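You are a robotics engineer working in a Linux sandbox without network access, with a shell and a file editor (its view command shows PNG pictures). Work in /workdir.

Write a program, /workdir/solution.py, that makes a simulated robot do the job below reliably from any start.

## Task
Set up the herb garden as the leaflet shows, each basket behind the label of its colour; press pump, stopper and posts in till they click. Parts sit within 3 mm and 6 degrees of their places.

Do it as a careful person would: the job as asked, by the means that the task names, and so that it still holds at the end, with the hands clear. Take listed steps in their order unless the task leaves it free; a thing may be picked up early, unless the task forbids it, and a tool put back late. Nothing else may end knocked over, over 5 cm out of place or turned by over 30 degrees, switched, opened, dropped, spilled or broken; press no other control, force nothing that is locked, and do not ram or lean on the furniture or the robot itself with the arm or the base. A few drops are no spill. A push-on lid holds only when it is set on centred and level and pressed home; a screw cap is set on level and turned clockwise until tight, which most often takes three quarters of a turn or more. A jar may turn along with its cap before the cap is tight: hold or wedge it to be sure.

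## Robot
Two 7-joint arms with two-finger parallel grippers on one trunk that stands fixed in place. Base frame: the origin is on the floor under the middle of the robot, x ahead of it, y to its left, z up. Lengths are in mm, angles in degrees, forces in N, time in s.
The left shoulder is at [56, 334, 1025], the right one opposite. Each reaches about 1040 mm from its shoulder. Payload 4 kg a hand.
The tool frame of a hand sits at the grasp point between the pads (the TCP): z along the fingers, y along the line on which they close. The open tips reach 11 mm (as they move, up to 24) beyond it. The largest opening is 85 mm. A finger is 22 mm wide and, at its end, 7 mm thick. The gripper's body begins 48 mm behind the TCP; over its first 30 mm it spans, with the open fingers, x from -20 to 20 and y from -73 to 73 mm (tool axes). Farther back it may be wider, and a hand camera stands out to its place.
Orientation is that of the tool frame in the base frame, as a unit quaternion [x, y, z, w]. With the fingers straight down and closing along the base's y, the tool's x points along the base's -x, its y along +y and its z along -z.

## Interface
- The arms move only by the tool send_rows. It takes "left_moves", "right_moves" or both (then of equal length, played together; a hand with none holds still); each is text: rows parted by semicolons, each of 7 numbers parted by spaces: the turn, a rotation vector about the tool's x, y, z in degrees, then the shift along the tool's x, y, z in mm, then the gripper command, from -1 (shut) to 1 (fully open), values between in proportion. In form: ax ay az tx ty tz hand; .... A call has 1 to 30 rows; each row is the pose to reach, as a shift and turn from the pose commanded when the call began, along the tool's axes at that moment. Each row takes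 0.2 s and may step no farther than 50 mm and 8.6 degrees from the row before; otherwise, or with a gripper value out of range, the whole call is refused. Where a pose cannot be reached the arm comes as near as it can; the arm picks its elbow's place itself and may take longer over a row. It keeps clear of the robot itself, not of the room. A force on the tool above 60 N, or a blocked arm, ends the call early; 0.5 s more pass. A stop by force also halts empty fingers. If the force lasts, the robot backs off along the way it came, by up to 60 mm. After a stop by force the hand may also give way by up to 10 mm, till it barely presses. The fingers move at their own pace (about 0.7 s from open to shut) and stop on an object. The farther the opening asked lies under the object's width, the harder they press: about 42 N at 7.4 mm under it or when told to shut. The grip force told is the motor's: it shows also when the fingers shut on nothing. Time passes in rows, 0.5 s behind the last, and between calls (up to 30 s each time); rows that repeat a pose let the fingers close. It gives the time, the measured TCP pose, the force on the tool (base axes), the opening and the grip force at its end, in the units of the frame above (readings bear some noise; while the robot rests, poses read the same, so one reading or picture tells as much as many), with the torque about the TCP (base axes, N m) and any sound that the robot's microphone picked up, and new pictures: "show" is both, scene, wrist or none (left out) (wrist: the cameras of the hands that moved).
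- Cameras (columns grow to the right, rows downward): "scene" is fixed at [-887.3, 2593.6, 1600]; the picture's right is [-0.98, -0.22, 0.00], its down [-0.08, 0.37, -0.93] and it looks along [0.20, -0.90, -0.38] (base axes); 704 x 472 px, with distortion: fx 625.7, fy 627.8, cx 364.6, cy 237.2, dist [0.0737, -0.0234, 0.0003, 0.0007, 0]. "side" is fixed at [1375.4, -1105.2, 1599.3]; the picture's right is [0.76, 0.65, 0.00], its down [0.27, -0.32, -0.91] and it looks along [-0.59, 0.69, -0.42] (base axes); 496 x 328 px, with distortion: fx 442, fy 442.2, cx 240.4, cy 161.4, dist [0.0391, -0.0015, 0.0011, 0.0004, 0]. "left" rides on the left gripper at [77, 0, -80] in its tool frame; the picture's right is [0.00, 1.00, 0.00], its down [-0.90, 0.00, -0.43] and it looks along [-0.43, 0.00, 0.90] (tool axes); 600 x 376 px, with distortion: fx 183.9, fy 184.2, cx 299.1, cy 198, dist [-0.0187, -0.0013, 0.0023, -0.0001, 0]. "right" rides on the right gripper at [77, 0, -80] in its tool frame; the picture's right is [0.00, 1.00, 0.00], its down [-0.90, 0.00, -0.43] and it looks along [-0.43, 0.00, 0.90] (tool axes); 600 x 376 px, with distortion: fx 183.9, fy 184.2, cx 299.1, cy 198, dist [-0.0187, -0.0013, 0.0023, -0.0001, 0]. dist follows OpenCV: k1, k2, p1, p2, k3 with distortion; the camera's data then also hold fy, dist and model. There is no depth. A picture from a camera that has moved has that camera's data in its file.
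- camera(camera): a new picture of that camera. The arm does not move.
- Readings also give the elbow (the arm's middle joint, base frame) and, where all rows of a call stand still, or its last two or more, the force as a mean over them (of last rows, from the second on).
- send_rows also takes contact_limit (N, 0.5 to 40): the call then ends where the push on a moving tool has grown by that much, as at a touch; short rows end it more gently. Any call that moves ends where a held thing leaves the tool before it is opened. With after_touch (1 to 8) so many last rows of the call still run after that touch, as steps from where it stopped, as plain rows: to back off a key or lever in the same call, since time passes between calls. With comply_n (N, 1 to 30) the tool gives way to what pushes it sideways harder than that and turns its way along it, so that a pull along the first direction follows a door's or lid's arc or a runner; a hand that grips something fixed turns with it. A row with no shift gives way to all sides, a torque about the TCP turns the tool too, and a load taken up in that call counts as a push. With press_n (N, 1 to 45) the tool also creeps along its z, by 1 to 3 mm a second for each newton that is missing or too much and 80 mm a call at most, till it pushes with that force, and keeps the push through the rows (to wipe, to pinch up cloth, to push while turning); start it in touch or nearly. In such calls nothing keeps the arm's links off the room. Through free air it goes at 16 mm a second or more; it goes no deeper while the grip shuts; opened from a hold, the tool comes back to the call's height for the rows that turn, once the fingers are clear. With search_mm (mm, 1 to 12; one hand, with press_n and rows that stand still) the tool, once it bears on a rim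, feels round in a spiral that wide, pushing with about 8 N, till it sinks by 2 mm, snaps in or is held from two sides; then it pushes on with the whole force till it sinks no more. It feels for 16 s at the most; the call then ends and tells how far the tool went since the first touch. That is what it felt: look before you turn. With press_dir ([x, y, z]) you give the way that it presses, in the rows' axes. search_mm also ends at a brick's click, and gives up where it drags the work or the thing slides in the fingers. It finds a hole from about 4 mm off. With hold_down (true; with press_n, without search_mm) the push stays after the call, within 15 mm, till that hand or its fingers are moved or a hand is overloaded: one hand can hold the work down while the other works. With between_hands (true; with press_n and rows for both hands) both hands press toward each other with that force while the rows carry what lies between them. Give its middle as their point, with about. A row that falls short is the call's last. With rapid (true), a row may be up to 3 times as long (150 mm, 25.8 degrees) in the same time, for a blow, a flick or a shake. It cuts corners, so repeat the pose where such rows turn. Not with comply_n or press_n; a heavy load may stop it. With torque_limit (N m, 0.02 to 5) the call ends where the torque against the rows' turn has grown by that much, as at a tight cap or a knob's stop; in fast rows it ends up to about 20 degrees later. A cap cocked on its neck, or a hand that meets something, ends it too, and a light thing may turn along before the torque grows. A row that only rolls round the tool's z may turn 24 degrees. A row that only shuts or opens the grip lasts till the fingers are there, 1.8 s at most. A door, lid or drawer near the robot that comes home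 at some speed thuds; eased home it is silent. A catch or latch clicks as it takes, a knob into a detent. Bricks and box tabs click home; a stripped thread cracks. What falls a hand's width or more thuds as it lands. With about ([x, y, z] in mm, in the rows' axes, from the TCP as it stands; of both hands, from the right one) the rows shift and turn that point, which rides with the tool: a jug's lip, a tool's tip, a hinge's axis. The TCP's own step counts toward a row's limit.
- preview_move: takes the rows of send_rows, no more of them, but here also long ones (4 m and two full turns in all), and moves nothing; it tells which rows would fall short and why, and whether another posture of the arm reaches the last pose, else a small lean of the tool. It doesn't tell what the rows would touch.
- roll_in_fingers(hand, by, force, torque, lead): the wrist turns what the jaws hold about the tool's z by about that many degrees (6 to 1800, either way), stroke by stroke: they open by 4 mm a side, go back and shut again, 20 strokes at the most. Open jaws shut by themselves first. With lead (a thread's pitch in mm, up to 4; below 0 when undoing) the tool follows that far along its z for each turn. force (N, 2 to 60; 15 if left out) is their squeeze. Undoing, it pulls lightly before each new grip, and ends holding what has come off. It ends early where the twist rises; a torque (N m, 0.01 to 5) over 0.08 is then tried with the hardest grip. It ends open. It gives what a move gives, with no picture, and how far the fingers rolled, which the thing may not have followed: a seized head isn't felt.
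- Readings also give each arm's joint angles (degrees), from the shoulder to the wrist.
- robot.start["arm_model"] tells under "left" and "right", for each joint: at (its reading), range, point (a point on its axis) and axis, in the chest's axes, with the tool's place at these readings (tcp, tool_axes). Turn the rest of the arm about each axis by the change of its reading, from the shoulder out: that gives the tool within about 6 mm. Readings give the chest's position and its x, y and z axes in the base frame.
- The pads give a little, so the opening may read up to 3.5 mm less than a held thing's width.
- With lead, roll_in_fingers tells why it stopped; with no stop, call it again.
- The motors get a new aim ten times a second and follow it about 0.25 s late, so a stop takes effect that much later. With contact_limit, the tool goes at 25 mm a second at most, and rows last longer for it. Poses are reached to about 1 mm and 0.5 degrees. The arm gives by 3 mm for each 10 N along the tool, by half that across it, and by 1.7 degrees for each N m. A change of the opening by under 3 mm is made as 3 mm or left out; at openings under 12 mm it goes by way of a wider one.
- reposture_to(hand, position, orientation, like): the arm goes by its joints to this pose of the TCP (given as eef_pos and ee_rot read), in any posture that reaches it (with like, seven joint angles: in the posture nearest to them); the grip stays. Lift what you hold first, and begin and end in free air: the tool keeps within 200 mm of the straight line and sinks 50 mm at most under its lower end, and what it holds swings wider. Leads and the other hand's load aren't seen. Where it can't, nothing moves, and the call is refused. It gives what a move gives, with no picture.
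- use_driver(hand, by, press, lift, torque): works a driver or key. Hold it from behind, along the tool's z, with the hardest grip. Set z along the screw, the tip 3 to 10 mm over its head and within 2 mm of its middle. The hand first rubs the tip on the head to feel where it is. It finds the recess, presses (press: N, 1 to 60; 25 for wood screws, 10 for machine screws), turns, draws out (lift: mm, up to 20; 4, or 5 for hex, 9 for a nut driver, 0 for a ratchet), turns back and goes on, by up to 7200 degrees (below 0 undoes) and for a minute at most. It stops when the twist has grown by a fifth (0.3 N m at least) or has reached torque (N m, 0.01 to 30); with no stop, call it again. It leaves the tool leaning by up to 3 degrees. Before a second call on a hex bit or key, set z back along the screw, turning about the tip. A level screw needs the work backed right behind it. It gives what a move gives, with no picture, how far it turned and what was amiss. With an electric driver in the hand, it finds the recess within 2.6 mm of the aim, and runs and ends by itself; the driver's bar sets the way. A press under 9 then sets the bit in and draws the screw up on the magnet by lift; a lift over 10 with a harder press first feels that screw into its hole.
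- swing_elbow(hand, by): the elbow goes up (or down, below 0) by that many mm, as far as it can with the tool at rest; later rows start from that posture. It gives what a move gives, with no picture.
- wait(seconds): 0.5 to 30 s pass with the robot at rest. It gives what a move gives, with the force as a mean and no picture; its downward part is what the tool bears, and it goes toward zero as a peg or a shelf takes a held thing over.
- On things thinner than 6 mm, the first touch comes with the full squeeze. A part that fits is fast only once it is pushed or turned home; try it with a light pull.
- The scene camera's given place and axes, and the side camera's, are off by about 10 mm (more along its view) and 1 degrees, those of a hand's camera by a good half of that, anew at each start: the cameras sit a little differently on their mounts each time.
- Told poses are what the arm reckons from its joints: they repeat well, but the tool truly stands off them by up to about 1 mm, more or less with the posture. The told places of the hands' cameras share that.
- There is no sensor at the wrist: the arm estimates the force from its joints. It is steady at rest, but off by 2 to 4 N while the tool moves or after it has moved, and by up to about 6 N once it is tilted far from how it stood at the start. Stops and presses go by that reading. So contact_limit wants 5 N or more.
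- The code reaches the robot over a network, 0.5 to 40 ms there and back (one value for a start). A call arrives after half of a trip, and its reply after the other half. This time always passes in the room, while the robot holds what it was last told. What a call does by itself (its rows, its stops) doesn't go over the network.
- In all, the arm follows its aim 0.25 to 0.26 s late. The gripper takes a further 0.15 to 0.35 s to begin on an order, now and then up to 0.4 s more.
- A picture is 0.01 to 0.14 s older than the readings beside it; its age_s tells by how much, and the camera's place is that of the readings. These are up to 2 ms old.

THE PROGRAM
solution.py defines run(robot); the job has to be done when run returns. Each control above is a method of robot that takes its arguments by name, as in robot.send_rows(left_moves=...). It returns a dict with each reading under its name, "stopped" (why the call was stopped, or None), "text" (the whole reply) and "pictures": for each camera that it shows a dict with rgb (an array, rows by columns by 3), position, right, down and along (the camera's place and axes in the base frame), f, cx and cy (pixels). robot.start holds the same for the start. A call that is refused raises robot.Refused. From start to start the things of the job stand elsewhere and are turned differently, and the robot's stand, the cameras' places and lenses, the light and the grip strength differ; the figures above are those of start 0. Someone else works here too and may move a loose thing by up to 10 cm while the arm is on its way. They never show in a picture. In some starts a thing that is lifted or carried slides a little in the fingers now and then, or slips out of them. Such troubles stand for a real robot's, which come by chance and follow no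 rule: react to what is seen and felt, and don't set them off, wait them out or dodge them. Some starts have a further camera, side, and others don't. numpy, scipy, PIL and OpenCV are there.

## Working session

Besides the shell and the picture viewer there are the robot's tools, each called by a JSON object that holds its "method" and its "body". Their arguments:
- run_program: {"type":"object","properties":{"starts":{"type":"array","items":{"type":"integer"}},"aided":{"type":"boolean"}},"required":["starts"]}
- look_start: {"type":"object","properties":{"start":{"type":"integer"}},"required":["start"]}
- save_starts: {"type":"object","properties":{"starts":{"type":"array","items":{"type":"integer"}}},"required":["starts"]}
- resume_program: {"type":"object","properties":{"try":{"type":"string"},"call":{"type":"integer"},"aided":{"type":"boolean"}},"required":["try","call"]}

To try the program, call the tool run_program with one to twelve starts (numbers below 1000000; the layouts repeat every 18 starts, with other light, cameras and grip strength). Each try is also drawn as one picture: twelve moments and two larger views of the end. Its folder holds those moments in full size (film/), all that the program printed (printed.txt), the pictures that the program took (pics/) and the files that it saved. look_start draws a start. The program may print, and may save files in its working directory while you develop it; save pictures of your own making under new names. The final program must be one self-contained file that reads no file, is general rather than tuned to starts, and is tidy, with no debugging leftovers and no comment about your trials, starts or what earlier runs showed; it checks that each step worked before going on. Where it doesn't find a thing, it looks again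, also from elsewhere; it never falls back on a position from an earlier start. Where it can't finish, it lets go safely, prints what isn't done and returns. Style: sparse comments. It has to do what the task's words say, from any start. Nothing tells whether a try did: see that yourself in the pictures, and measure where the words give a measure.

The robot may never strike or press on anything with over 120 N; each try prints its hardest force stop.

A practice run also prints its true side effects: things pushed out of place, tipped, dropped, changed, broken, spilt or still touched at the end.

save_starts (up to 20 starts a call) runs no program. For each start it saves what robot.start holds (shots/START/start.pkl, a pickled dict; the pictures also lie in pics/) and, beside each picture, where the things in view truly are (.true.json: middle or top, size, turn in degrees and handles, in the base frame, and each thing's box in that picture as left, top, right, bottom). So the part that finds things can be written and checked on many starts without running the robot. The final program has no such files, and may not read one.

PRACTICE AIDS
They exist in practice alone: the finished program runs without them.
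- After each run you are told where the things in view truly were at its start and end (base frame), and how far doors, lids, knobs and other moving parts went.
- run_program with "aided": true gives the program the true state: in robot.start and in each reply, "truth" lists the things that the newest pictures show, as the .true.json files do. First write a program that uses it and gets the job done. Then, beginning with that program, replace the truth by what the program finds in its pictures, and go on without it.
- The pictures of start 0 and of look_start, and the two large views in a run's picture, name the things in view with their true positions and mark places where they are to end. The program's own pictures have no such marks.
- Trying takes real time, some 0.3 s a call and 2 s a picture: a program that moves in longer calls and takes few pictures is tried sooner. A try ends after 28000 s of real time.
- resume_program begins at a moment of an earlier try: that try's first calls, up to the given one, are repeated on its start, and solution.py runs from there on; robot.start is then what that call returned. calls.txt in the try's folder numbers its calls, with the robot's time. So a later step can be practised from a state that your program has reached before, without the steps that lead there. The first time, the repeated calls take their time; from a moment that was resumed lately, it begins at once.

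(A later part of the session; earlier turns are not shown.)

```bash
cd /workdir/dev && cat src/10_* src/20_* src/30_*
```

```text
"""Sets up the herb garden: pump, deck, stopper, baskets, plugs, domes, posts, light bar.

Units are mm, degrees and N. Poses are 4x4 matrices. A part's own frame has its origin
in the middle of its foot and, in the finished garden, the axes of the tank.
"""
import collections
import contextlib
import functools
import itertools
import re

import cv2
import numpy as np
from scipy import ndimage
from scipy.optimize import least_squares
from scipy.spatial.transform import Rotation

X, Y, Z = np.eye(3)
HANDS = ("left", "right")


# ---------------------------------------------------------------- geometry

def vec(*values):
    return np.array(values, float)


def norm(v):
    return np.sqrt((v * v).sum(-1))


def unit(v):
    return v / np.maximum(norm(v), 1e-9)[..., None]


def turn(rotvec):
    return Rotation.from_rotvec(rotvec, degrees=True).as_matrix()


def rotvec_of(R):
    return Rotation.from_matrix(R).as_rotvec(degrees=True)


def angle(a, b):
    return np.degrees(np.arccos(np.clip((unit(a) * unit(b)).sum(-1), -1, 1)))


def swing(a, b):
    """The shortest rotation that takes direction a to direction b."""
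    axis = np.cross(a, b)
    return turn((unit(axis) if norm(axis) > 1e-9 else Y) * angle(a, b))


def pose(p=(0, 0, 0), R=np.eye(3)):
    T = np.eye(4)
    T[:3, :3], T[:3, 3] = R, p
    return T


def inverse(T):
    return pose(-T[:3, 3] @ T[:3, :3], T[:3, :3].T)


def shifted(T, by):
    return pose(T[:3, 3] + by, T[:3, :3])


def to_world(T, P):
    return P @ T[:3, :3].T + T[:3, 3]


def to_local(T, P):
    return (P - T[:3, 3]) @ T[:3, :3]


def spread(a, b, step):
    n = max(int(round(abs(b - a) / step)), 1)
    return a + (b - a) * (np.arange(n) + 0.5) / n


def slab(origin, way, low, high):
    way = np.where(np.abs(way) < 1e-9, 1e-9, way)
    a, b = (low - origin) / way, (high - origin) / way
    return np.minimum(a, b), np.maximum(a, b)


class Box:
    def __init__(self, half_x, half_y, z0, z1, at=(0, 0), colour=None):
        self.centre = vec(*at, (z0 + z1) / 2)
        self.half = vec(half_x, half_y, (z1 - z0) / 2)
        self.colour = colour

    def distance(self, P):
        q = np.abs(P - self.centre) - self.half
        return norm(np.maximum(q, 0)) + np.minimum(q.max(-1), 0)

    def span(self, eye, way, grow):
        """Where the rays eye + t * way enter and leave."""
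        a, b = slab(eye - self.centre, way, -self.half - grow, self.half + grow)
        return a.max(-1), b.min(-1)

    def hull(self):
        return self.centre + self.half * vec(*itertools.product((-1, 1), repeat=3))

    def edges(self, eye, step):
        points, tangents = [], []
        for i, a, b in itertools.product(range(3), (-1, 1), (-1, 1)):
            if self.half[i] > 2.5:
                along = spread(1.5 - self.half[i], self.half[i] - 1.5, step)
                start = self.centre + np.roll([0, a, b], i) * self.half
                points.append(start + np.outer(along, np.eye(3)[i]))
                tangents.append(np.tile(np.eye(3)[i], (len(along), 1)))
        return np.vstack(points), np.vstack(tangents)


class Cone:
    def __init__(self, r0, r1, z0, z1, at=(0, 0), colour=None):
        self.r0, self.r1, self.z0, self.z1 = r0, r1, z0, z1
        self.at = vec(*at, 0)
        self.slope = (r1 - r0) / (z1 - z0)
        self.colour = colour

    def radius(self, z):
        return self.r0 + self.slope * (z - self.z0)

    def distance(self, P):
        z = P[..., 2]
        r = np.hypot(P[..., 0] - self.at[0], P[..., 1] - self.at[1])
        a = r - self.radius(np.clip(z, self.z0, self.z1))
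        b = np.maximum(self.z0 - z, z - self.z1)
        return np.hypot(np.maximum(a, 0), np.maximum(b, 0)) + np.minimum(np.maximum(a, b), 0)

    def span(self, eye, way, grow):
        o = eye - self.at
        t0, t1 = slab(o[..., 2], way[..., 2], self.z0 - grow, self.z1 + grow)
        r, dr = self.radius(o[..., 2]) + grow, self.slope * way[..., 2]
        a = way[..., 0] ** 2 + way[..., 1] ** 2 - dr ** 2
        a = np.where(np.abs(a) < 1e-9, 1e-9, a)
        b = way[..., 0] * o[..., 0] + way[..., 1] * o[..., 1] - r * dr
        root = b * b - a * (o[..., 0] ** 2 + o[..., 1] ** 2 - r * r)
        width = np.sqrt(np.maximum(root, 0)) / np.abs(a)
        near, far = -b / a - width, -b / a + width
        enter = np.where(a > 0, near, np.where(dr > 0, far, -np.inf))
        leave = np.where(a > 0, far, np.where(dr > 0, np.inf, near))
        return np.maximum(t0, enter), np.minimum(t1, leave)

    def ring(self, z, turns):
        out = np.stack([np.cos(turns), np.sin(turns), 0 * turns], -1)
        return self.at + self.radius(z) * out + z * Z, np.cross(Z, out)

    def hull(self):
        turns = np.radians(np.arange(0, 360, 30))
        return np.vstack([self.ring(z, turns)[0] for z in (self.z0, self.z1)])

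    def edges(self, eye, step):
        lines = [self.ring(z, spread(0, 2 * np.pi, min(step / self.radius(z), 0.5)))
                 for z in (self.z0, self.z1)]
        e = eye - self.at
        ratio = self.radius(e[2]) / max(np.hypot(e[0], e[1]), 1e-6)
        if abs(ratio) < 1:
            z = spread(self.z0, self.z1, step)
            for side in (-1, 1):
                t = np.arctan2(e[1], e[0]) + side * np.arccos(ratio)
                out = vec(np.cos(t), np.sin(t), 0)
                lines.append((self.at + np.outer(self.radius(z), out) + np.outer(z, Z),
                              np.tile(unit(Z + self.slope * out), (len(z), 1))))
        return np.vstack([p for p, _ in lines]), np.vstack([t for _, t in lines])


class Shape:
    """Solids less holes. Marks only show in pictures; walls stand in for the solids in collisions."""

    def __init__(self, solids, holes=(), marks=(), walls=None, rounding=0):
        self.solids, self.holes, self.marks = list(solids), list(holes), list(marks)
        self.walls, self.rounding = walls or self.solids, rounding
        self.hull = np.vstack([s.hull() for s in self.solids])
        self.centre = (self.hull.min(0) + self.hull.max(0)) / 2
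        self.size = np.ptp(self.hull, axis=0)
        self.radius = norm(self.hull - self.centre).max()

    def skin(self):
        """Points on the solids' edges and sides."""
        eyes = self.centre + 1000 * vec(X, Y)
        return np.vstack([self.hull] + [s.edges(eye, 7)[0] for s in self.solids for eye in eyes[:1 + isinstance(s, Cone)]])

    def distance(self, P):
        return np.min([s.distance(P) for s in self.walls], axis=0)

    def carved_distance(self, P):
        return np.max([np.min([s.distance(P) for s in self.solids], axis=0)] + [-h.distance(P) for h in self.holes], axis=0)

    def hits(self, eye, way, grow=0.0):
        """For each ray eye + t * way, the t and the index of the first solid that it meets."""
        gaps = [h.span(eye, way, 0.05 + abs(grow)) for h in self.holes]
        first = []
        for solid in self.solids:
            t0, t1 = solid.span(eye, way, grow)
            for a, b in gaps + gaps[:1]:
                t0 = np.where((a <= t0) & (t0 < b), b, t0)
            first.append(np.where((t0 < t1) & (t1 > 0), t0, np.inf))
        return np.min(first, axis=0), np.argmin(first, axis=0)


# ---------------------------------------------------------------- the kit

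TABLE_Z, BOARD_Z = 720.0, 732.0
POST_SEATS = [(0, 119), (0, -119)]
BASKET_SEATS = [(-14, 64), (-14, 0), (-14, -64)]
FILLER_SEAT = (29, -64)
CRADLE = (23, 0)
RINGS = [(15, -195), (15, -260), (15, -325)]
HOLDERS = [(15, -398), (90, -398)]
BASKET_COLOURS = ("green", "purple", "yellow")

RIBS = ([Box(1.5, 16, 6, 11, (CRADLE[0] + x, 0), "black") for x in (-15.3, 15.3)]
        + [Box(11, 1.5, 6, 11, (CRADLE[0], y), "black") for y in (-22.3, 22.3)])
SHAPES = {
    "tank": Shape(
        [Box(55, 136, 0, 65, colour="white")],
        [Box(47.6, 99.3, 6, 65)] + [Cone(5.6, 5.6, 46, 65, at) for at in POST_SEATS],
        RIBS,
        [Box(3.7, 136, 0, 65, (x, 0)) for x in (-51.3, 51.3)]
        + [Box(55, 18.4, 0, 65, (0, y)) for y in (-117.7, 117.7)] + [Box(55, 136, 0, 6), Box(26, 30, 6, 11, CRADLE)]),
    "pump": Shape([Box(12.7, 20, 0, 26, colour="black"), Cone(3.8, 3.8, 26, 36, colour="blue")], rounding=3),
    "deck": Shape(
        [Box(53, 104, 7, 11, colour="grey"), Box(46.6, 98.3, 0, 7, colour="grey"),
         Box(5, 25, 11, 29, (30, 0), "grey")],
        [Box(43.6, 95.3, 0, 7), Cone(10.2, 10.2, 7, 11, FILLER_SEAT)]
        + [Cone(16.5, 16.5, 7, 11, at) for at in BASKET_SEATS],
        [Box(6, 21, 11, 11.1, (-44, y)) for _, y in BASKET_SEATS]),
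    "stopper": Shape([Cone(9.5, 9.5, 0, 6, colour="blue"), Cone(14, 14, 6, 9, colour="blue"),
                      Cone(7, 7, 9, 22.5, colour="blue")]),
    "basket": Shape([Cone(12, 15.3, 0, 36), Cone(22.5, 22.5, 36, 39), Cone(18.4, 18.4, 39, 48.6)],
                    [Cone(10, 14.8, 4, 48.6)]),
    "plug": Shape([Cone(8.4, 12, 0, 46.6, colour="brown")], rounding=2.2),
    "dome": Shape([Cone(22.3, 22.3, 0, 21, colour="clear"), Cone(22.3, 19.5, 21, 26, colour="clear"),
                   Cone(19.5, 11, 26, 30, colour="clear")], [Cone(20, 20, 0, 20)]),
    "post": Shape([Cone(4.7, 4.7, 0, 18, colour="black"), Cone(7.5, 7.5, 18, 121, colour="metal"),
                   Cone(4.2, 4.2, 121, 132, colour="gold"), Cone(4.2, 2, 132, 138, colour="gold")]),
    "bar": Shape([Box(22, 135, 0, 16, colour="white")], [Cone(5.3, 5.3, 0, 16, at) for at in POST_SEATS],
                 [Box(1, 90, 16, 16.1, (x, 0)) for x in (-8, 0, 8)]),
    "board": Shape([Box(140, 430, 0, 12)] + [Cone(13.5, 13.5, 12, 23, at) for at in RINGS]
                   + [Cone(13, 13, 12, 30, at) for at in HOLDERS],
                   [Cone(10, 10, 12, 23, at) for at in RINGS] + [Cone(6, 6, 12, 30, at) for at in HOLDERS]),
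}
ROUND = ("stopper", "basket", "plug", "dome", "post")
CLICKING = ("pump", "stopper", "post")


class Part:
    def __init__(self, kind, colour=None, T=None, riders=()):
        self.kind, self.colour, self.T = kind, colour, T
        self.shape = SHAPES[kind]
        self.name = f"{colour} {kind}" if colour else kind
        self.placed, self.base, self.on_base, self.views, self.score = False, None, None, [], 0
        self.riders, self.stray = list(riders), np.zeros(3)

    def at(self, T):
        return Part(self.kind, self.colour, T, self.riders)

    @property
    def centre(self):
        return to_world(self.T, self.shape.centre)

    @property
    def colours(self):
        return [solid.colour or self.colour for solid in self.shape.solids]

    @property
    def key_colour(self):
        return "gold" if self.kind == "post" else self.colours[0]

    def distance(self, P):
        return self.shape.distance(to_local(self.T, P))

    def hides(self, eye, P, grow=1.5):
        eye = to_local(self.T, eye)
        return self.shape.hits(eye, to_local(self.T, P) - eye, grow)[0] < 1


def symmetries(kind):
    """The turns about its z that leave a part looking the same."""
    step = 15 if kind in ROUND else 180 if kind in ("pump", "bar") else 360
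    return np.array([pose(R=turn(yaw * Z)) for yaw in range(0, 360, step)])


def misplacement(part, T):
    """How far the part's ends lie from where they would be at pose T."""
    P = np.outer((0, 1), part.shape.size * Z) if part.kind in ROUND else part.shape.hull
    return min(norm(to_world(part.T, P) - to_world(T @ S, P)).max() for S in symmetries(part.kind)[:2])


# ---------------------------------------------------------------- the hand

FULL_OPENING = 85.0
PAD_POINTS = 96
CAMERA_MOUNT = pose((77, 0, -80), Rotation.from_euler("xyz", (-25.5, 0, 90), degrees=True).as_matrix())


def tip_reach(opening):
    """How far the finger tips stand beyond the TCP."""
    return np.sqrt(57.5 ** 2 - (opening / 2 - 5.7) ** 2) - 33.5


def finger_links(opening):
    """The links of both fingers as (frame in the tool's, box)."""
    g, tip = opening / 2, tip_reach(opening)
    lean = np.radians(-7 + 46 * (1 - opening / FULL_OPENING))
    knuckle = (30.6 + 31.7 * np.cos(lean), -83.8 + 31.7 * np.sin(lean))
    heel = (g + 26.5, tip - 48.5)
    bars = [((g + 3.75, tip - 37), (g + 3.75, tip), 11, 3.75),
            ((g + 10, tip - 45), (g + 8.5, tip - 5), 6.6, 3),
            ((g + 7.5, tip - 44.3), heel, 8, 6.5),
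            (heel, knuckle, 11.5, 6.5),
            ((g + 7.5, tip - 41), (13.2, -78), 17, 6),
            ((10, -48.5), (10, -90), 12, 11)]
    links = []
    for side in (1, -1):
        for a, b, half_x, half_y in bars:
            a, b = vec(0, side * a[0], a[1]), vec(0, side * b[0], b[1])
            along = unit(b - a)
            links.append((pose(a, np.column_stack([X, np.cross(along, X), along])),
                          Box(half_x, half_y, 0, norm(b - a))))
    return links


@functools.cache
def hand_points(opening):
    """Points of the hand in the tool's frame, each with the room that it needs; the pads' points first."""
    rows = []
    for i, (frame, box) in sorted(enumerate(finger_links(opening)), key=lambda link: link[0] % 6):
        (half_x, half_y, half_z), pad = box.half, i % 6 == 0
        along = np.linspace(0, 2 * half_z, int(half_z / (3 if pad else 5)) + 2)
        P = vec(*itertools.product((-half_x, 0, half_x), (-half_y, half_y), along))
        rows += [(*p, 0.7 if i % 6 < 2 else 3.5) for p in to_world(frame, P)]
    rows += [(0, 0, z, 43 if z > -190 else 54) for z in range(-124, -330, -17)]
    rows += [(32 * np.cos(a), 32 * np.sin(a), -93, 11) for a in np.radians(range(0, 360, 30))]
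    rows += [(-45, y, z, 15) for y in (-7, 7) for z in (-91, -102, -112)]
    rows += [(x, y, z, 20) for x in (76, 91) for y in (-4, 4) for z in (-89, -103)] + [(55, 0, -112, 18)]
    rows += [(60, y, -162, 28) for y in (-27, 0, 27)]
    return vec(*rows)


def orientation(yaw, tilt):
    """Fingers down, then tilted toward the heading yaw, with the camera on that side."""
    return turn(yaw * Z) @ turn(-tilt * Y) @ np.diag((1.0, -1, -1))
```

```bash
cd /workdir/dev && cat src/40_* src/45_* src/50_*
```

```text
# ---------------------------------------------------------------- pictures

BOARD_RGB = vec(220, 200, 158)


def above(value, limit, soft):
    return np.clip(0.5 + (value - limit) / (2 * soft), 0, 1)


# By log lightness, log red / green and log blue / green, in a picture balanced on the board.
COLOUR_RULES = {
    "green": lambda l, r, b: above(-r, 0.15, 0.12) * above(-b, 0.3, 0.15),
    "purple": lambda l, r, b: above(r, 0.18, 0.1) * above(b, 0.2, 0.15),
    "blue": lambda l, r, b: above(-r, 0.16, 0.1) * above(b, 0.12, 0.1),
    "yellow": lambda l, r, b: above(-b, 0.7, 0.15) * above(r, -0.05, 0.1),
    "gold": lambda l, r, b: above(-b, 0.77, 0.14) * above(r, 0.15, 0.1),
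    "brown": lambda l, r, b: above(-l, -4.7, 0.2) * above(r, 0.22, 0.08) * above(2 * r + b, 0.22, 0.1) * above(-b, 0.05, 0.1),
    "black": lambda l, r, b: above(-l, -4.75, 0.25) * above(-np.abs(r), -0.24 - 0.15 * (l < 3.6), 0.08) * above(b, -0.45, 0.15),
    "grey": lambda l, r, b: above(-l, -5.1, 0.15) * above(-np.abs(r), -0.15, 0.07) * above(-np.abs(b), -0.2, 0.08),
    "white": lambda l, r, b: above(l, 4.85, 0.2) * above(b + 0.3 * np.maximum(5.3 - l, 0), -0.12, 0.06) * above(-np.abs(r), -0.2, 0.08),
    "clear": lambda l, r, b: above(l, 4.85, 0.2) * above(-np.abs(b - 0.04), -0.2, 0.06) * above(-np.abs(r + 0.075), -0.13, 0.04),
}


def sample(image, pixels):
    """Bilinear values of an image at pixels of any shape (..., 2)."""
    count = pixels.size // 2
    flat = np.zeros((count // 512 + 1, 512, 2), np.float32)
    flat.reshape(-1, 2)[:count] = pixels.reshape(-1, 2)
    values = cv2.remap(image, flat, None, cv2.INTER_LINEAR, borderMode=cv2.BORDER_REPLICATE)
    return values.reshape(-1, *image.shape[2:])[:count].reshape(pixels.shape[:-1] + image.shape[2:])


class View:
    """One picture of a hand's camera."""

    def __init__(self, picture, hand, opening):
        self.hand, self.opening = hand, opening
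        self.rgb = np.asarray(picture["rgb"])[..., :3]
        self.focal = vec(picture["f"], picture.get("fy", picture["f"]))
        self.middle = vec(picture["cx"], picture["cy"])
        self.lens = np.resize(np.asarray(picture.get("dist", [0]), float), 5)
        axes = np.column_stack([picture["right"], picture["down"], picture["along"]])
        self.camera = pose(picture["position"], Rotation.from_matrix(axes).as_matrix())
        self.tool = self.camera @ inverse(CAMERA_MOUNT)
        self.smooth = cv2.GaussianBlur(self.rgb.astype(np.float32), (0, 0), 0.6)
        self.links = finger_links(opening)
        self.gain, self.blind, self.masks, self.likenesses = np.ones(3), False, {}, {}

    def mount(self, error):
        """Sets the camera off its nominal mount by a shift and a turn along the tool's axes."""
        self.camera = self.tool @ pose(CAMERA_MOUNT[:3, 3] + error[:3], turn(error[3:6]) @ CAMERA_MOUNT[:3, :3])

    @property
    def eye(self):
        return self.camera[:3, 3]

    def project(self, P):
        q = to_local(self.camera, P)
        depth = np.maximum(q[..., 2], 1e-3)
        a, b = np.clip(q[..., 0] / depth, -2.6, 2.6), np.clip(q[..., 1] / depth, -2, 2)
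        k1, k2, p1, p2, _ = self.lens
        r = a * a + b * b
        k = 1 + k1 * r + k2 * r * r
        flat = np.stack([a * k + 2 * p1 * a * b + p2 * (r + 2 * a * a),
                         b * k + p1 * (r + 2 * b * b) + 2 * p2 * a * b], -1)
        return flat * self.focal + self.middle

    def directions(self, pixels):
        """Rays through pixels, in the camera's axes."""
        K = vec([self.focal[0], 0, self.middle[0]], [0, self.focal[1], self.middle[1]], Z)
        flat = cv2.undistortPoints(np.vstack([pixels, (0, 0)]).astype(float)[:, None], K, self.lens)[:-1, 0]
        return np.column_stack([flat, np.ones(len(flat))])

    def framed(self, pixels, border=2):
        return ((pixels >= border) & (pixels <= vec(*self.rgb.shape[1::-1]) - 1 - border)).all(-1)

    def behind_fingers(self, P, grow=1.0):
        eye = to_local(self.tool, self.eye)
        way = to_local(self.tool, P) - eye
        hidden = np.zeros(P.shape[:-1], bool)
        for frame, box in self.links:
            t0, t1 = box.span(to_local(frame, eye), way @ frame[:3, :3], grow)
            hidden |= (t0 < t1) & (t0 < 1) & (t1 > 0)
        return hidden

    def sees(self, P, others=()):
        seen = self.framed(self.project(P)) & (not self.blind)
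        if seen.any():
            Q = P[seen]
            hidden = self.behind_fingers(Q)
            way = unit(Q - self.eye)
            for part in others:
                near = norm(np.cross(way, part.centre - self.eye)) < part.shape.radius + 3
                if near.any():
                    hidden[near] |= part.hides(self.eye, Q[near])
            seen[seen] = ~hidden
        return seen

    def outline(self, T, solids):
        """The mask of the pixels that these solids cover."""
        mask = np.zeros(self.rgb.shape[:2], np.uint8)
        for solid in solids:
            corners = to_world(T, solid.hull())
            points = corners[:, None] + np.linspace(0, 1, 5)[:, None, None, None] * (corners - corners[:, None])
            points = points[to_local(self.camera, points)[..., 2] > 5]
            if len(points) > 2:
                cv2.fillConvexPoly(mask, cv2.convexHull(np.round(self.project(points)).astype(np.int32)), 1)
        return cv2.dilate(mask, np.ones((3, 3))) > 0

    def fingers(self):
        return np.any([self.outline(self.tool @ frame, [box]) for frame, box in self.links], axis=0)

    def ranges(self, part):
        """The flat indices of the pixels that show a part, and its distance in each."""
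        key = part.kind, part.T.tobytes()
        if key not in self.masks:
            solids = part.shape.solids[part.kind == "board":]
            rows, columns = np.nonzero(self.outline(part.T, solids))
            rays = unit(self.directions(np.column_stack([columns, rows]))) @ self.camera[:3, :3].T
            far = Shape(solids, part.shape.holes).hits(to_local(part.T, self.eye), rays @ part.T[:3, :3], 1.5)[0]
            self.masks[key] = (rows * self.rgb.shape[1] + columns)[np.isfinite(far)], far[np.isfinite(far)]
        return self.masks[key]

    @staticmethod
    def features(rgb):
        q = np.log(rgb + 10)
        return q.mean(-1), q[..., 0] - q[..., 1], q[..., 2] - q[..., 1]

    def balanced(self):
        """The picture in the usual light. A clipped colour that may be the board's is taken for that."""
        rgb = self.smooth * np.float32(self.gain)
        level = rgb[..., 2:] / np.float32(BOARD_RGB[2])
        clipped = (self.smooth > 250) & (self.smooth[..., 2:] < 246) & (level < 1.25)
        return np.maximum(rgb, clipped * level * np.float32(BOARD_RGB))

    def likeness(self, colour):
        """For each pixel, from 0 to 1, how well it matches the colour."""
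        if colour not in COLOUR_RULES:
            return np.ones((1, 1), np.float32)
        if colour not in self.likenesses:
            self.likenesses = dict(list(self.likenesses.items())[-1:])
            self.likenesses[colour] = np.float32(COLOUR_RULES[colour](*self.features(self.balanced())))
        return self.likenesses[colour]


def board_colours(views):
    P = vec(*itertools.product(range(540, 800, 13), range(-290, 300, 20), [BOARD_Z]))
    return np.vstack([sample(view.smooth, view.project(P[view.sees(P)])) for view in views])


def washed_out(views):
    return np.mean(board_colours(views).min(1) > 245) > 0.6


def board_gain(views):
    """The factors that give the board its usual colour in these pictures."""
    rgb = board_colours(views)
    _, red, blue = View.features(rgb)
    rgb = rgb[(np.abs(red - 0.12) < 0.2) & (np.abs(blue + 0.3) < 0.24)]
    unclipped = rgb[rgb.max(1) < 248]
    if len(unclipped) < 50:
        return np.ones(3)
    lit, unclipped = (some[some[:, 2] >= np.percentile(some[:, 2], 25)] for some in (rgb, unclipped))
    return BOARD_RGB / np.median(unclipped / unclipped[:, 2:], axis=0) / np.median(lit[:, 2])


# ---------------------------------------------------------------- finding how a camera sits on its mount

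# Outline of an open finger in the tool's frame, from point to point with the finger on the right.
FINGER_OUTLINE = vec([(9.87, -49.34, 8.3), (9.87, -43.83, 8.08)],
                     [(7.9, -42.6, 10.5), (-6.9, -42.6, 10.5)],
                     [(-11.04, -42.6, 4), (-11.04, -42.6, -24)],
                     [(6.53, -56.22, -33), (6.53, -56.07, -15.1)],
                     [(11.32, -71.47, -62.4), (11.32, -73.26, -48.5)],
                     [(6.56, -70.02, -34.5), (6.56, -63.69, -32.3)],
                     [(9.55, -12.56, -48.62), (9.55, -6.51, -48.77)])


def matched_rays(views):
    """For each pair of pictures, the rays of the spots that show in both."""
    sift = cv2.SIFT_create(contrastThreshold=0.015, enable_precise_upscale=True)
    spots = []
    for view in views:
        mask = 1 - cv2.dilate(view.outline(view.tool, [Box(22, 85, -85, 20)]).astype(np.uint8), np.ones((15, 15)))
        keys, looks = sift.detectAndCompute(cv2.cvtColor(view.rgb, cv2.COLOR_RGB2GRAY), mask)
        small = [key.size < 12 for key in keys]
        if sum(small) > 8:
            spots.append((view, view.directions([key.pt for key in keys])[small], unit(np.sqrt(looks[small]))))
    pairs = []
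    for (a, rays_a, looks_a), (b, rays_b, looks_b) in itertools.combinations(spots, 2):
        gap = 1 - looks_a @ looks_b.T
        best, (first, second) = gap.argmin(1), np.sort(gap)[:, :2].T
        sure = (first < 0.64 * second) & (gap.argmin(0)[best] == np.arange(len(best)))
        pairs.append((a, b, rays_a[sure], rays_b[best[sure]]))
    return pairs


def finger_spots(view, image, reach):
    """Points of the fingers' outline, the pixels where the image shows them, and the normals there."""
    lines = np.vstack([FINGER_OUTLINE, FINGER_OUTLINE[:, ::-1] * (1, -1, 1)])
    P = to_world(view.tool, lines[:, :1] + spread(0, 1, 0.125)[:, None] * (lines[:, 1:] - lines[:, :1]))
    pixel = view.project(P)
    normal = unit(np.gradient(pixel, axis=1))[..., ::-1] * (1, -1)
    offsets = np.arange(-reach - 3, reach + 3.1, 0.125)
    across = sample(image, pixel[:, :, None] + offsets[:, None] * normal[:, :, None])
    rise = 8 * ndimage.gaussian_filter1d(across, 5, order=1)[..., 24:-24]
    found = (rise.max(-1) > 5) & view.framed(pixel)
    return P[found], (pixel + offsets[24:-24][rise.argmax(-1), None] * normal)[found], normal[found]


def mount_error(views):
    """The shift and turn of the camera that make the room agree between its pictures and put the fingers right."""
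    pairs = matched_rays(views)
    red = np.mean([view.smooth[..., 0] for view in views], axis=0)

    def misfit(error, fingers):
        for view in views:
            view.mount(error)
        misses = [error / (40, 40, 40, 3, 3, 3, 1)]
        for a, b, rays_a, rays_b in pairs:
            Ra, Rb = a.camera[:3, :3], b.camera[:3, :3]
            line_b = np.cross(b.eye - a.eye, rays_a @ Ra.T) @ Rb
            line_a = np.cross(b.eye - a.eye, rays_b @ Rb.T) @ Ra
            misses.append(a.focal[0] * (line_b * rays_b).sum(1) / np.hypot(norm(line_a[:, :2]), norm(line_b[:, :2])))
        if fingers:
            P, pixel, normal = fingers
            misses.append(((views[0].project(P) - pixel) * normal).sum(1) + error[6])
        return np.concatenate(misses)

    error = np.zeros(7)
    for scale, reach in ((3, 0), (1, 0), (0.3, 0), (1, 6), (0.3, 2)):
        views[0].mount(error)
        fingers = reach and finger_spots(views[0], red, reach)
        error = least_squares(misfit, error, loss="cauchy", f_scale=scale, args=(fingers,), xtol=1e-4).x
    return error[:6]


# ---------------------------------------------------------------- fitting a part to pictures

def own_edges(shape, eye, step):
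    """The edges seen from eye: points, tangents, the outside's side (+1, -1 or 0) and the solid."""
    lines = [s.edges(eye, step) for s in shape.solids + shape.holes + shape.marks]
    P, tangent = np.vstack([p for p, _ in lines]), np.vstack([t for _, t in lines])
    way = P - eye
    seen = (shape.hits(eye, way, -0.3)[0] > 1) & (np.abs(angle(way, tangent) - 90) < 78)
    P, tangent, way = P[seen], tangent[seen], way[seen]
    across = unit(np.cross(way, tangent))
    (t_left, left), (t_right, right) = (shape.hits(eye, way + 0.5 * side * across) for side in (1, -1))
    side = np.isinf(t_left).astype(int) - np.isinf(t_right)
    seen, solid = np.isfinite(np.minimum(t_left, t_right)), np.where(t_left < t_right, left, right)
    flat = norm(across[:, :2]) if isinstance(shape.solids[0], Cone) else np.abs(across[:, :2]).sum(1)
    P -= ((solid == 0) * side * shape.rounding * (flat + np.abs(across[:, 2]) - 1))[:, None] * across
    return P[seen], tangent[seen], side[seen], solid[seen]


class Edges:
    """The expected edges of a part and its riders in some pictures, and the steps of colour found across them."""

    def __init__(self, part, views, others, reach):
        offsets = np.arange(-reach - 2, reach + 2.1, 0.5)
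        group = [part] + [rider.at(part.T @ rider.on_base) for rider in part.riders]
        others = [other for other in [*others, *group] if other not in part.riders]
        rows = [self.in_view(member, part.centre, view, [other for other in others if other is not member], offsets)
                for member in group for view in views]
        self.slope, self.offset, self.strength, outer, colour = (np.concatenate(column) for column in zip(*rows))
        share = np.bincount(colour, minlength=1) / max(len(colour), 1)
        self.weight = np.where(outer, 1, 0.4) * np.clip(0.3 / share[colour], 1, 4)

    @staticmethod
    def in_view(part, pivot, view, others, offsets):
        shape, T = part.shape, part.T
        step = max(2.2 * norm(part.centre - view.eye) / view.focal[0], shape.radius / 30)
        P, tangent, side, solid = own_edges(shape, to_local(T, view.eye), step)
        P, tangent = to_world(T, P), tangent @ T[:3, :3].T
        keep = view.sees(P, others) & ((side != 0) | (part.kind != "dome"))
        P, tangent, side, solid = P[keep], tangent[keep], side[keep], solid[keep]
        pixel = view.project(P)
        jacobian = np.stack([view.project(P + 0.1 * axis) - pixel for axis in (X, Y, Z)], -1) / 0.1
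        along = unit(np.einsum("nij,nj->ni", jacobian, tangent))
        normal = along[:, ::-1] * [-1, 1] * np.where(side == 0, 1, side)[:, None]
        line = pixel[:, None] + offsets[:, None] * normal[:, None]
        rgb = sum(sample(view.smooth, line + k * along[:, None]) for k in (-0.8, 0, 0.8)) / 3
        change = norm(rgb[:, 4:-2] - rgb[:, 2:-4])
        before, peak, after = change[:, :-2], change[:, 1:-1], change[:, 2:]
        is_peak = (peak > before) & (peak >= after)
        offset = offsets[4:-4] + 0.25 * (before - after) / np.minimum(before - 2 * peak + after, -1e-6) * is_peak
        match = np.zeros(line.shape[:2])
        for i, colour in enumerate(part.colours):
            match[solid == i] = sample(view.likeness(colour), line[solid == i])
        inner, outer = match[:, :-8], match[:, 8:]
        gate = np.where(side[:, None] == 0, np.maximum(inner, outer), inner)
        faint = 2 + 0.04 * (rgb * (rgb < 250))[:, 4:-4].mean(-1)
        strength = is_peak * peak ** 2 / (peak ** 2 + faint ** 2) * (0.15 + 0.85 * gate)
        strength *= np.sqrt(peak / np.maximum(peak.max(1, keepdims=True, initial=0), 1e-6))
        push = np.einsum("ni,nij->nj", normal, jacobian)
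        slope = np.hstack([push, np.radians(np.cross(P - pivot, push))])
        colour, unclipped = np.array([part.colours.index(c) for c in part.colours])[solid], (rgb[:, 2:-2] < 246).any((1, 2))
        return [column[unclipped] for column in (slope, offset, strength, side != 0, colour)]

    def agreement(self, move=np.zeros(6), width=0.7):
        miss = self.offset - (self.slope @ move)[:, None]
        return self.strength * np.exp(-0.5 * (miss / width) ** 2), miss


def moved(part, move):
    """The part's pose after a shift and a turn about its middle."""
    R = turn(move[3:])
    return pose(part.centre + move[:3] + R @ (part.T[:3, 3] - part.centre), R @ part.T[:3, :3])


def freedom(shift=(0, 0, 0), tilt=(0, 0, 0), R=np.eye(3)):
    """Columns: the shifts and turns along R's axes by which a pose is in doubt."""
    return np.kron(np.eye(2), R) * np.r_[shift, tilt]


def refine(part, views, others, doubt, widths=(2.5, 1.3, 0.7)):
    """The part, moved so that its edges lie on those in the pictures, and how well they do."""
    total = np.zeros(doubt.shape[1])
    for width in widths:
        edges = Edges(part, views, others, int(2 * width + 2))
        slope, step = edges.slope @ doubt, np.zeros(len(total))
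        for _ in range(6):
            weight, miss = edges.agreement(doubt @ step, width)
            weight /= (weight.sum(1, keepdims=True) + 0.15) * 3 * width ** 2
            stiffness = (slope.T * weight.sum(1)) @ slope + np.eye(len(step))
            step += np.linalg.solve(stiffness, slope.T @ (weight * miss).sum(1) - total - step)
        total += step
        part = part.at(moved(part, doubt @ step))
    best = edges.agreement(doubt @ step)[0].max(1, initial=0)
    part.count = len(best)
    part.score = np.average(np.r_[best, 0], weights=np.r_[edges.weight, 2])
    part.spread = np.sqrt(np.diag(doubt @ np.linalg.inv(stiffness) @ doubt.T))
    return part
```

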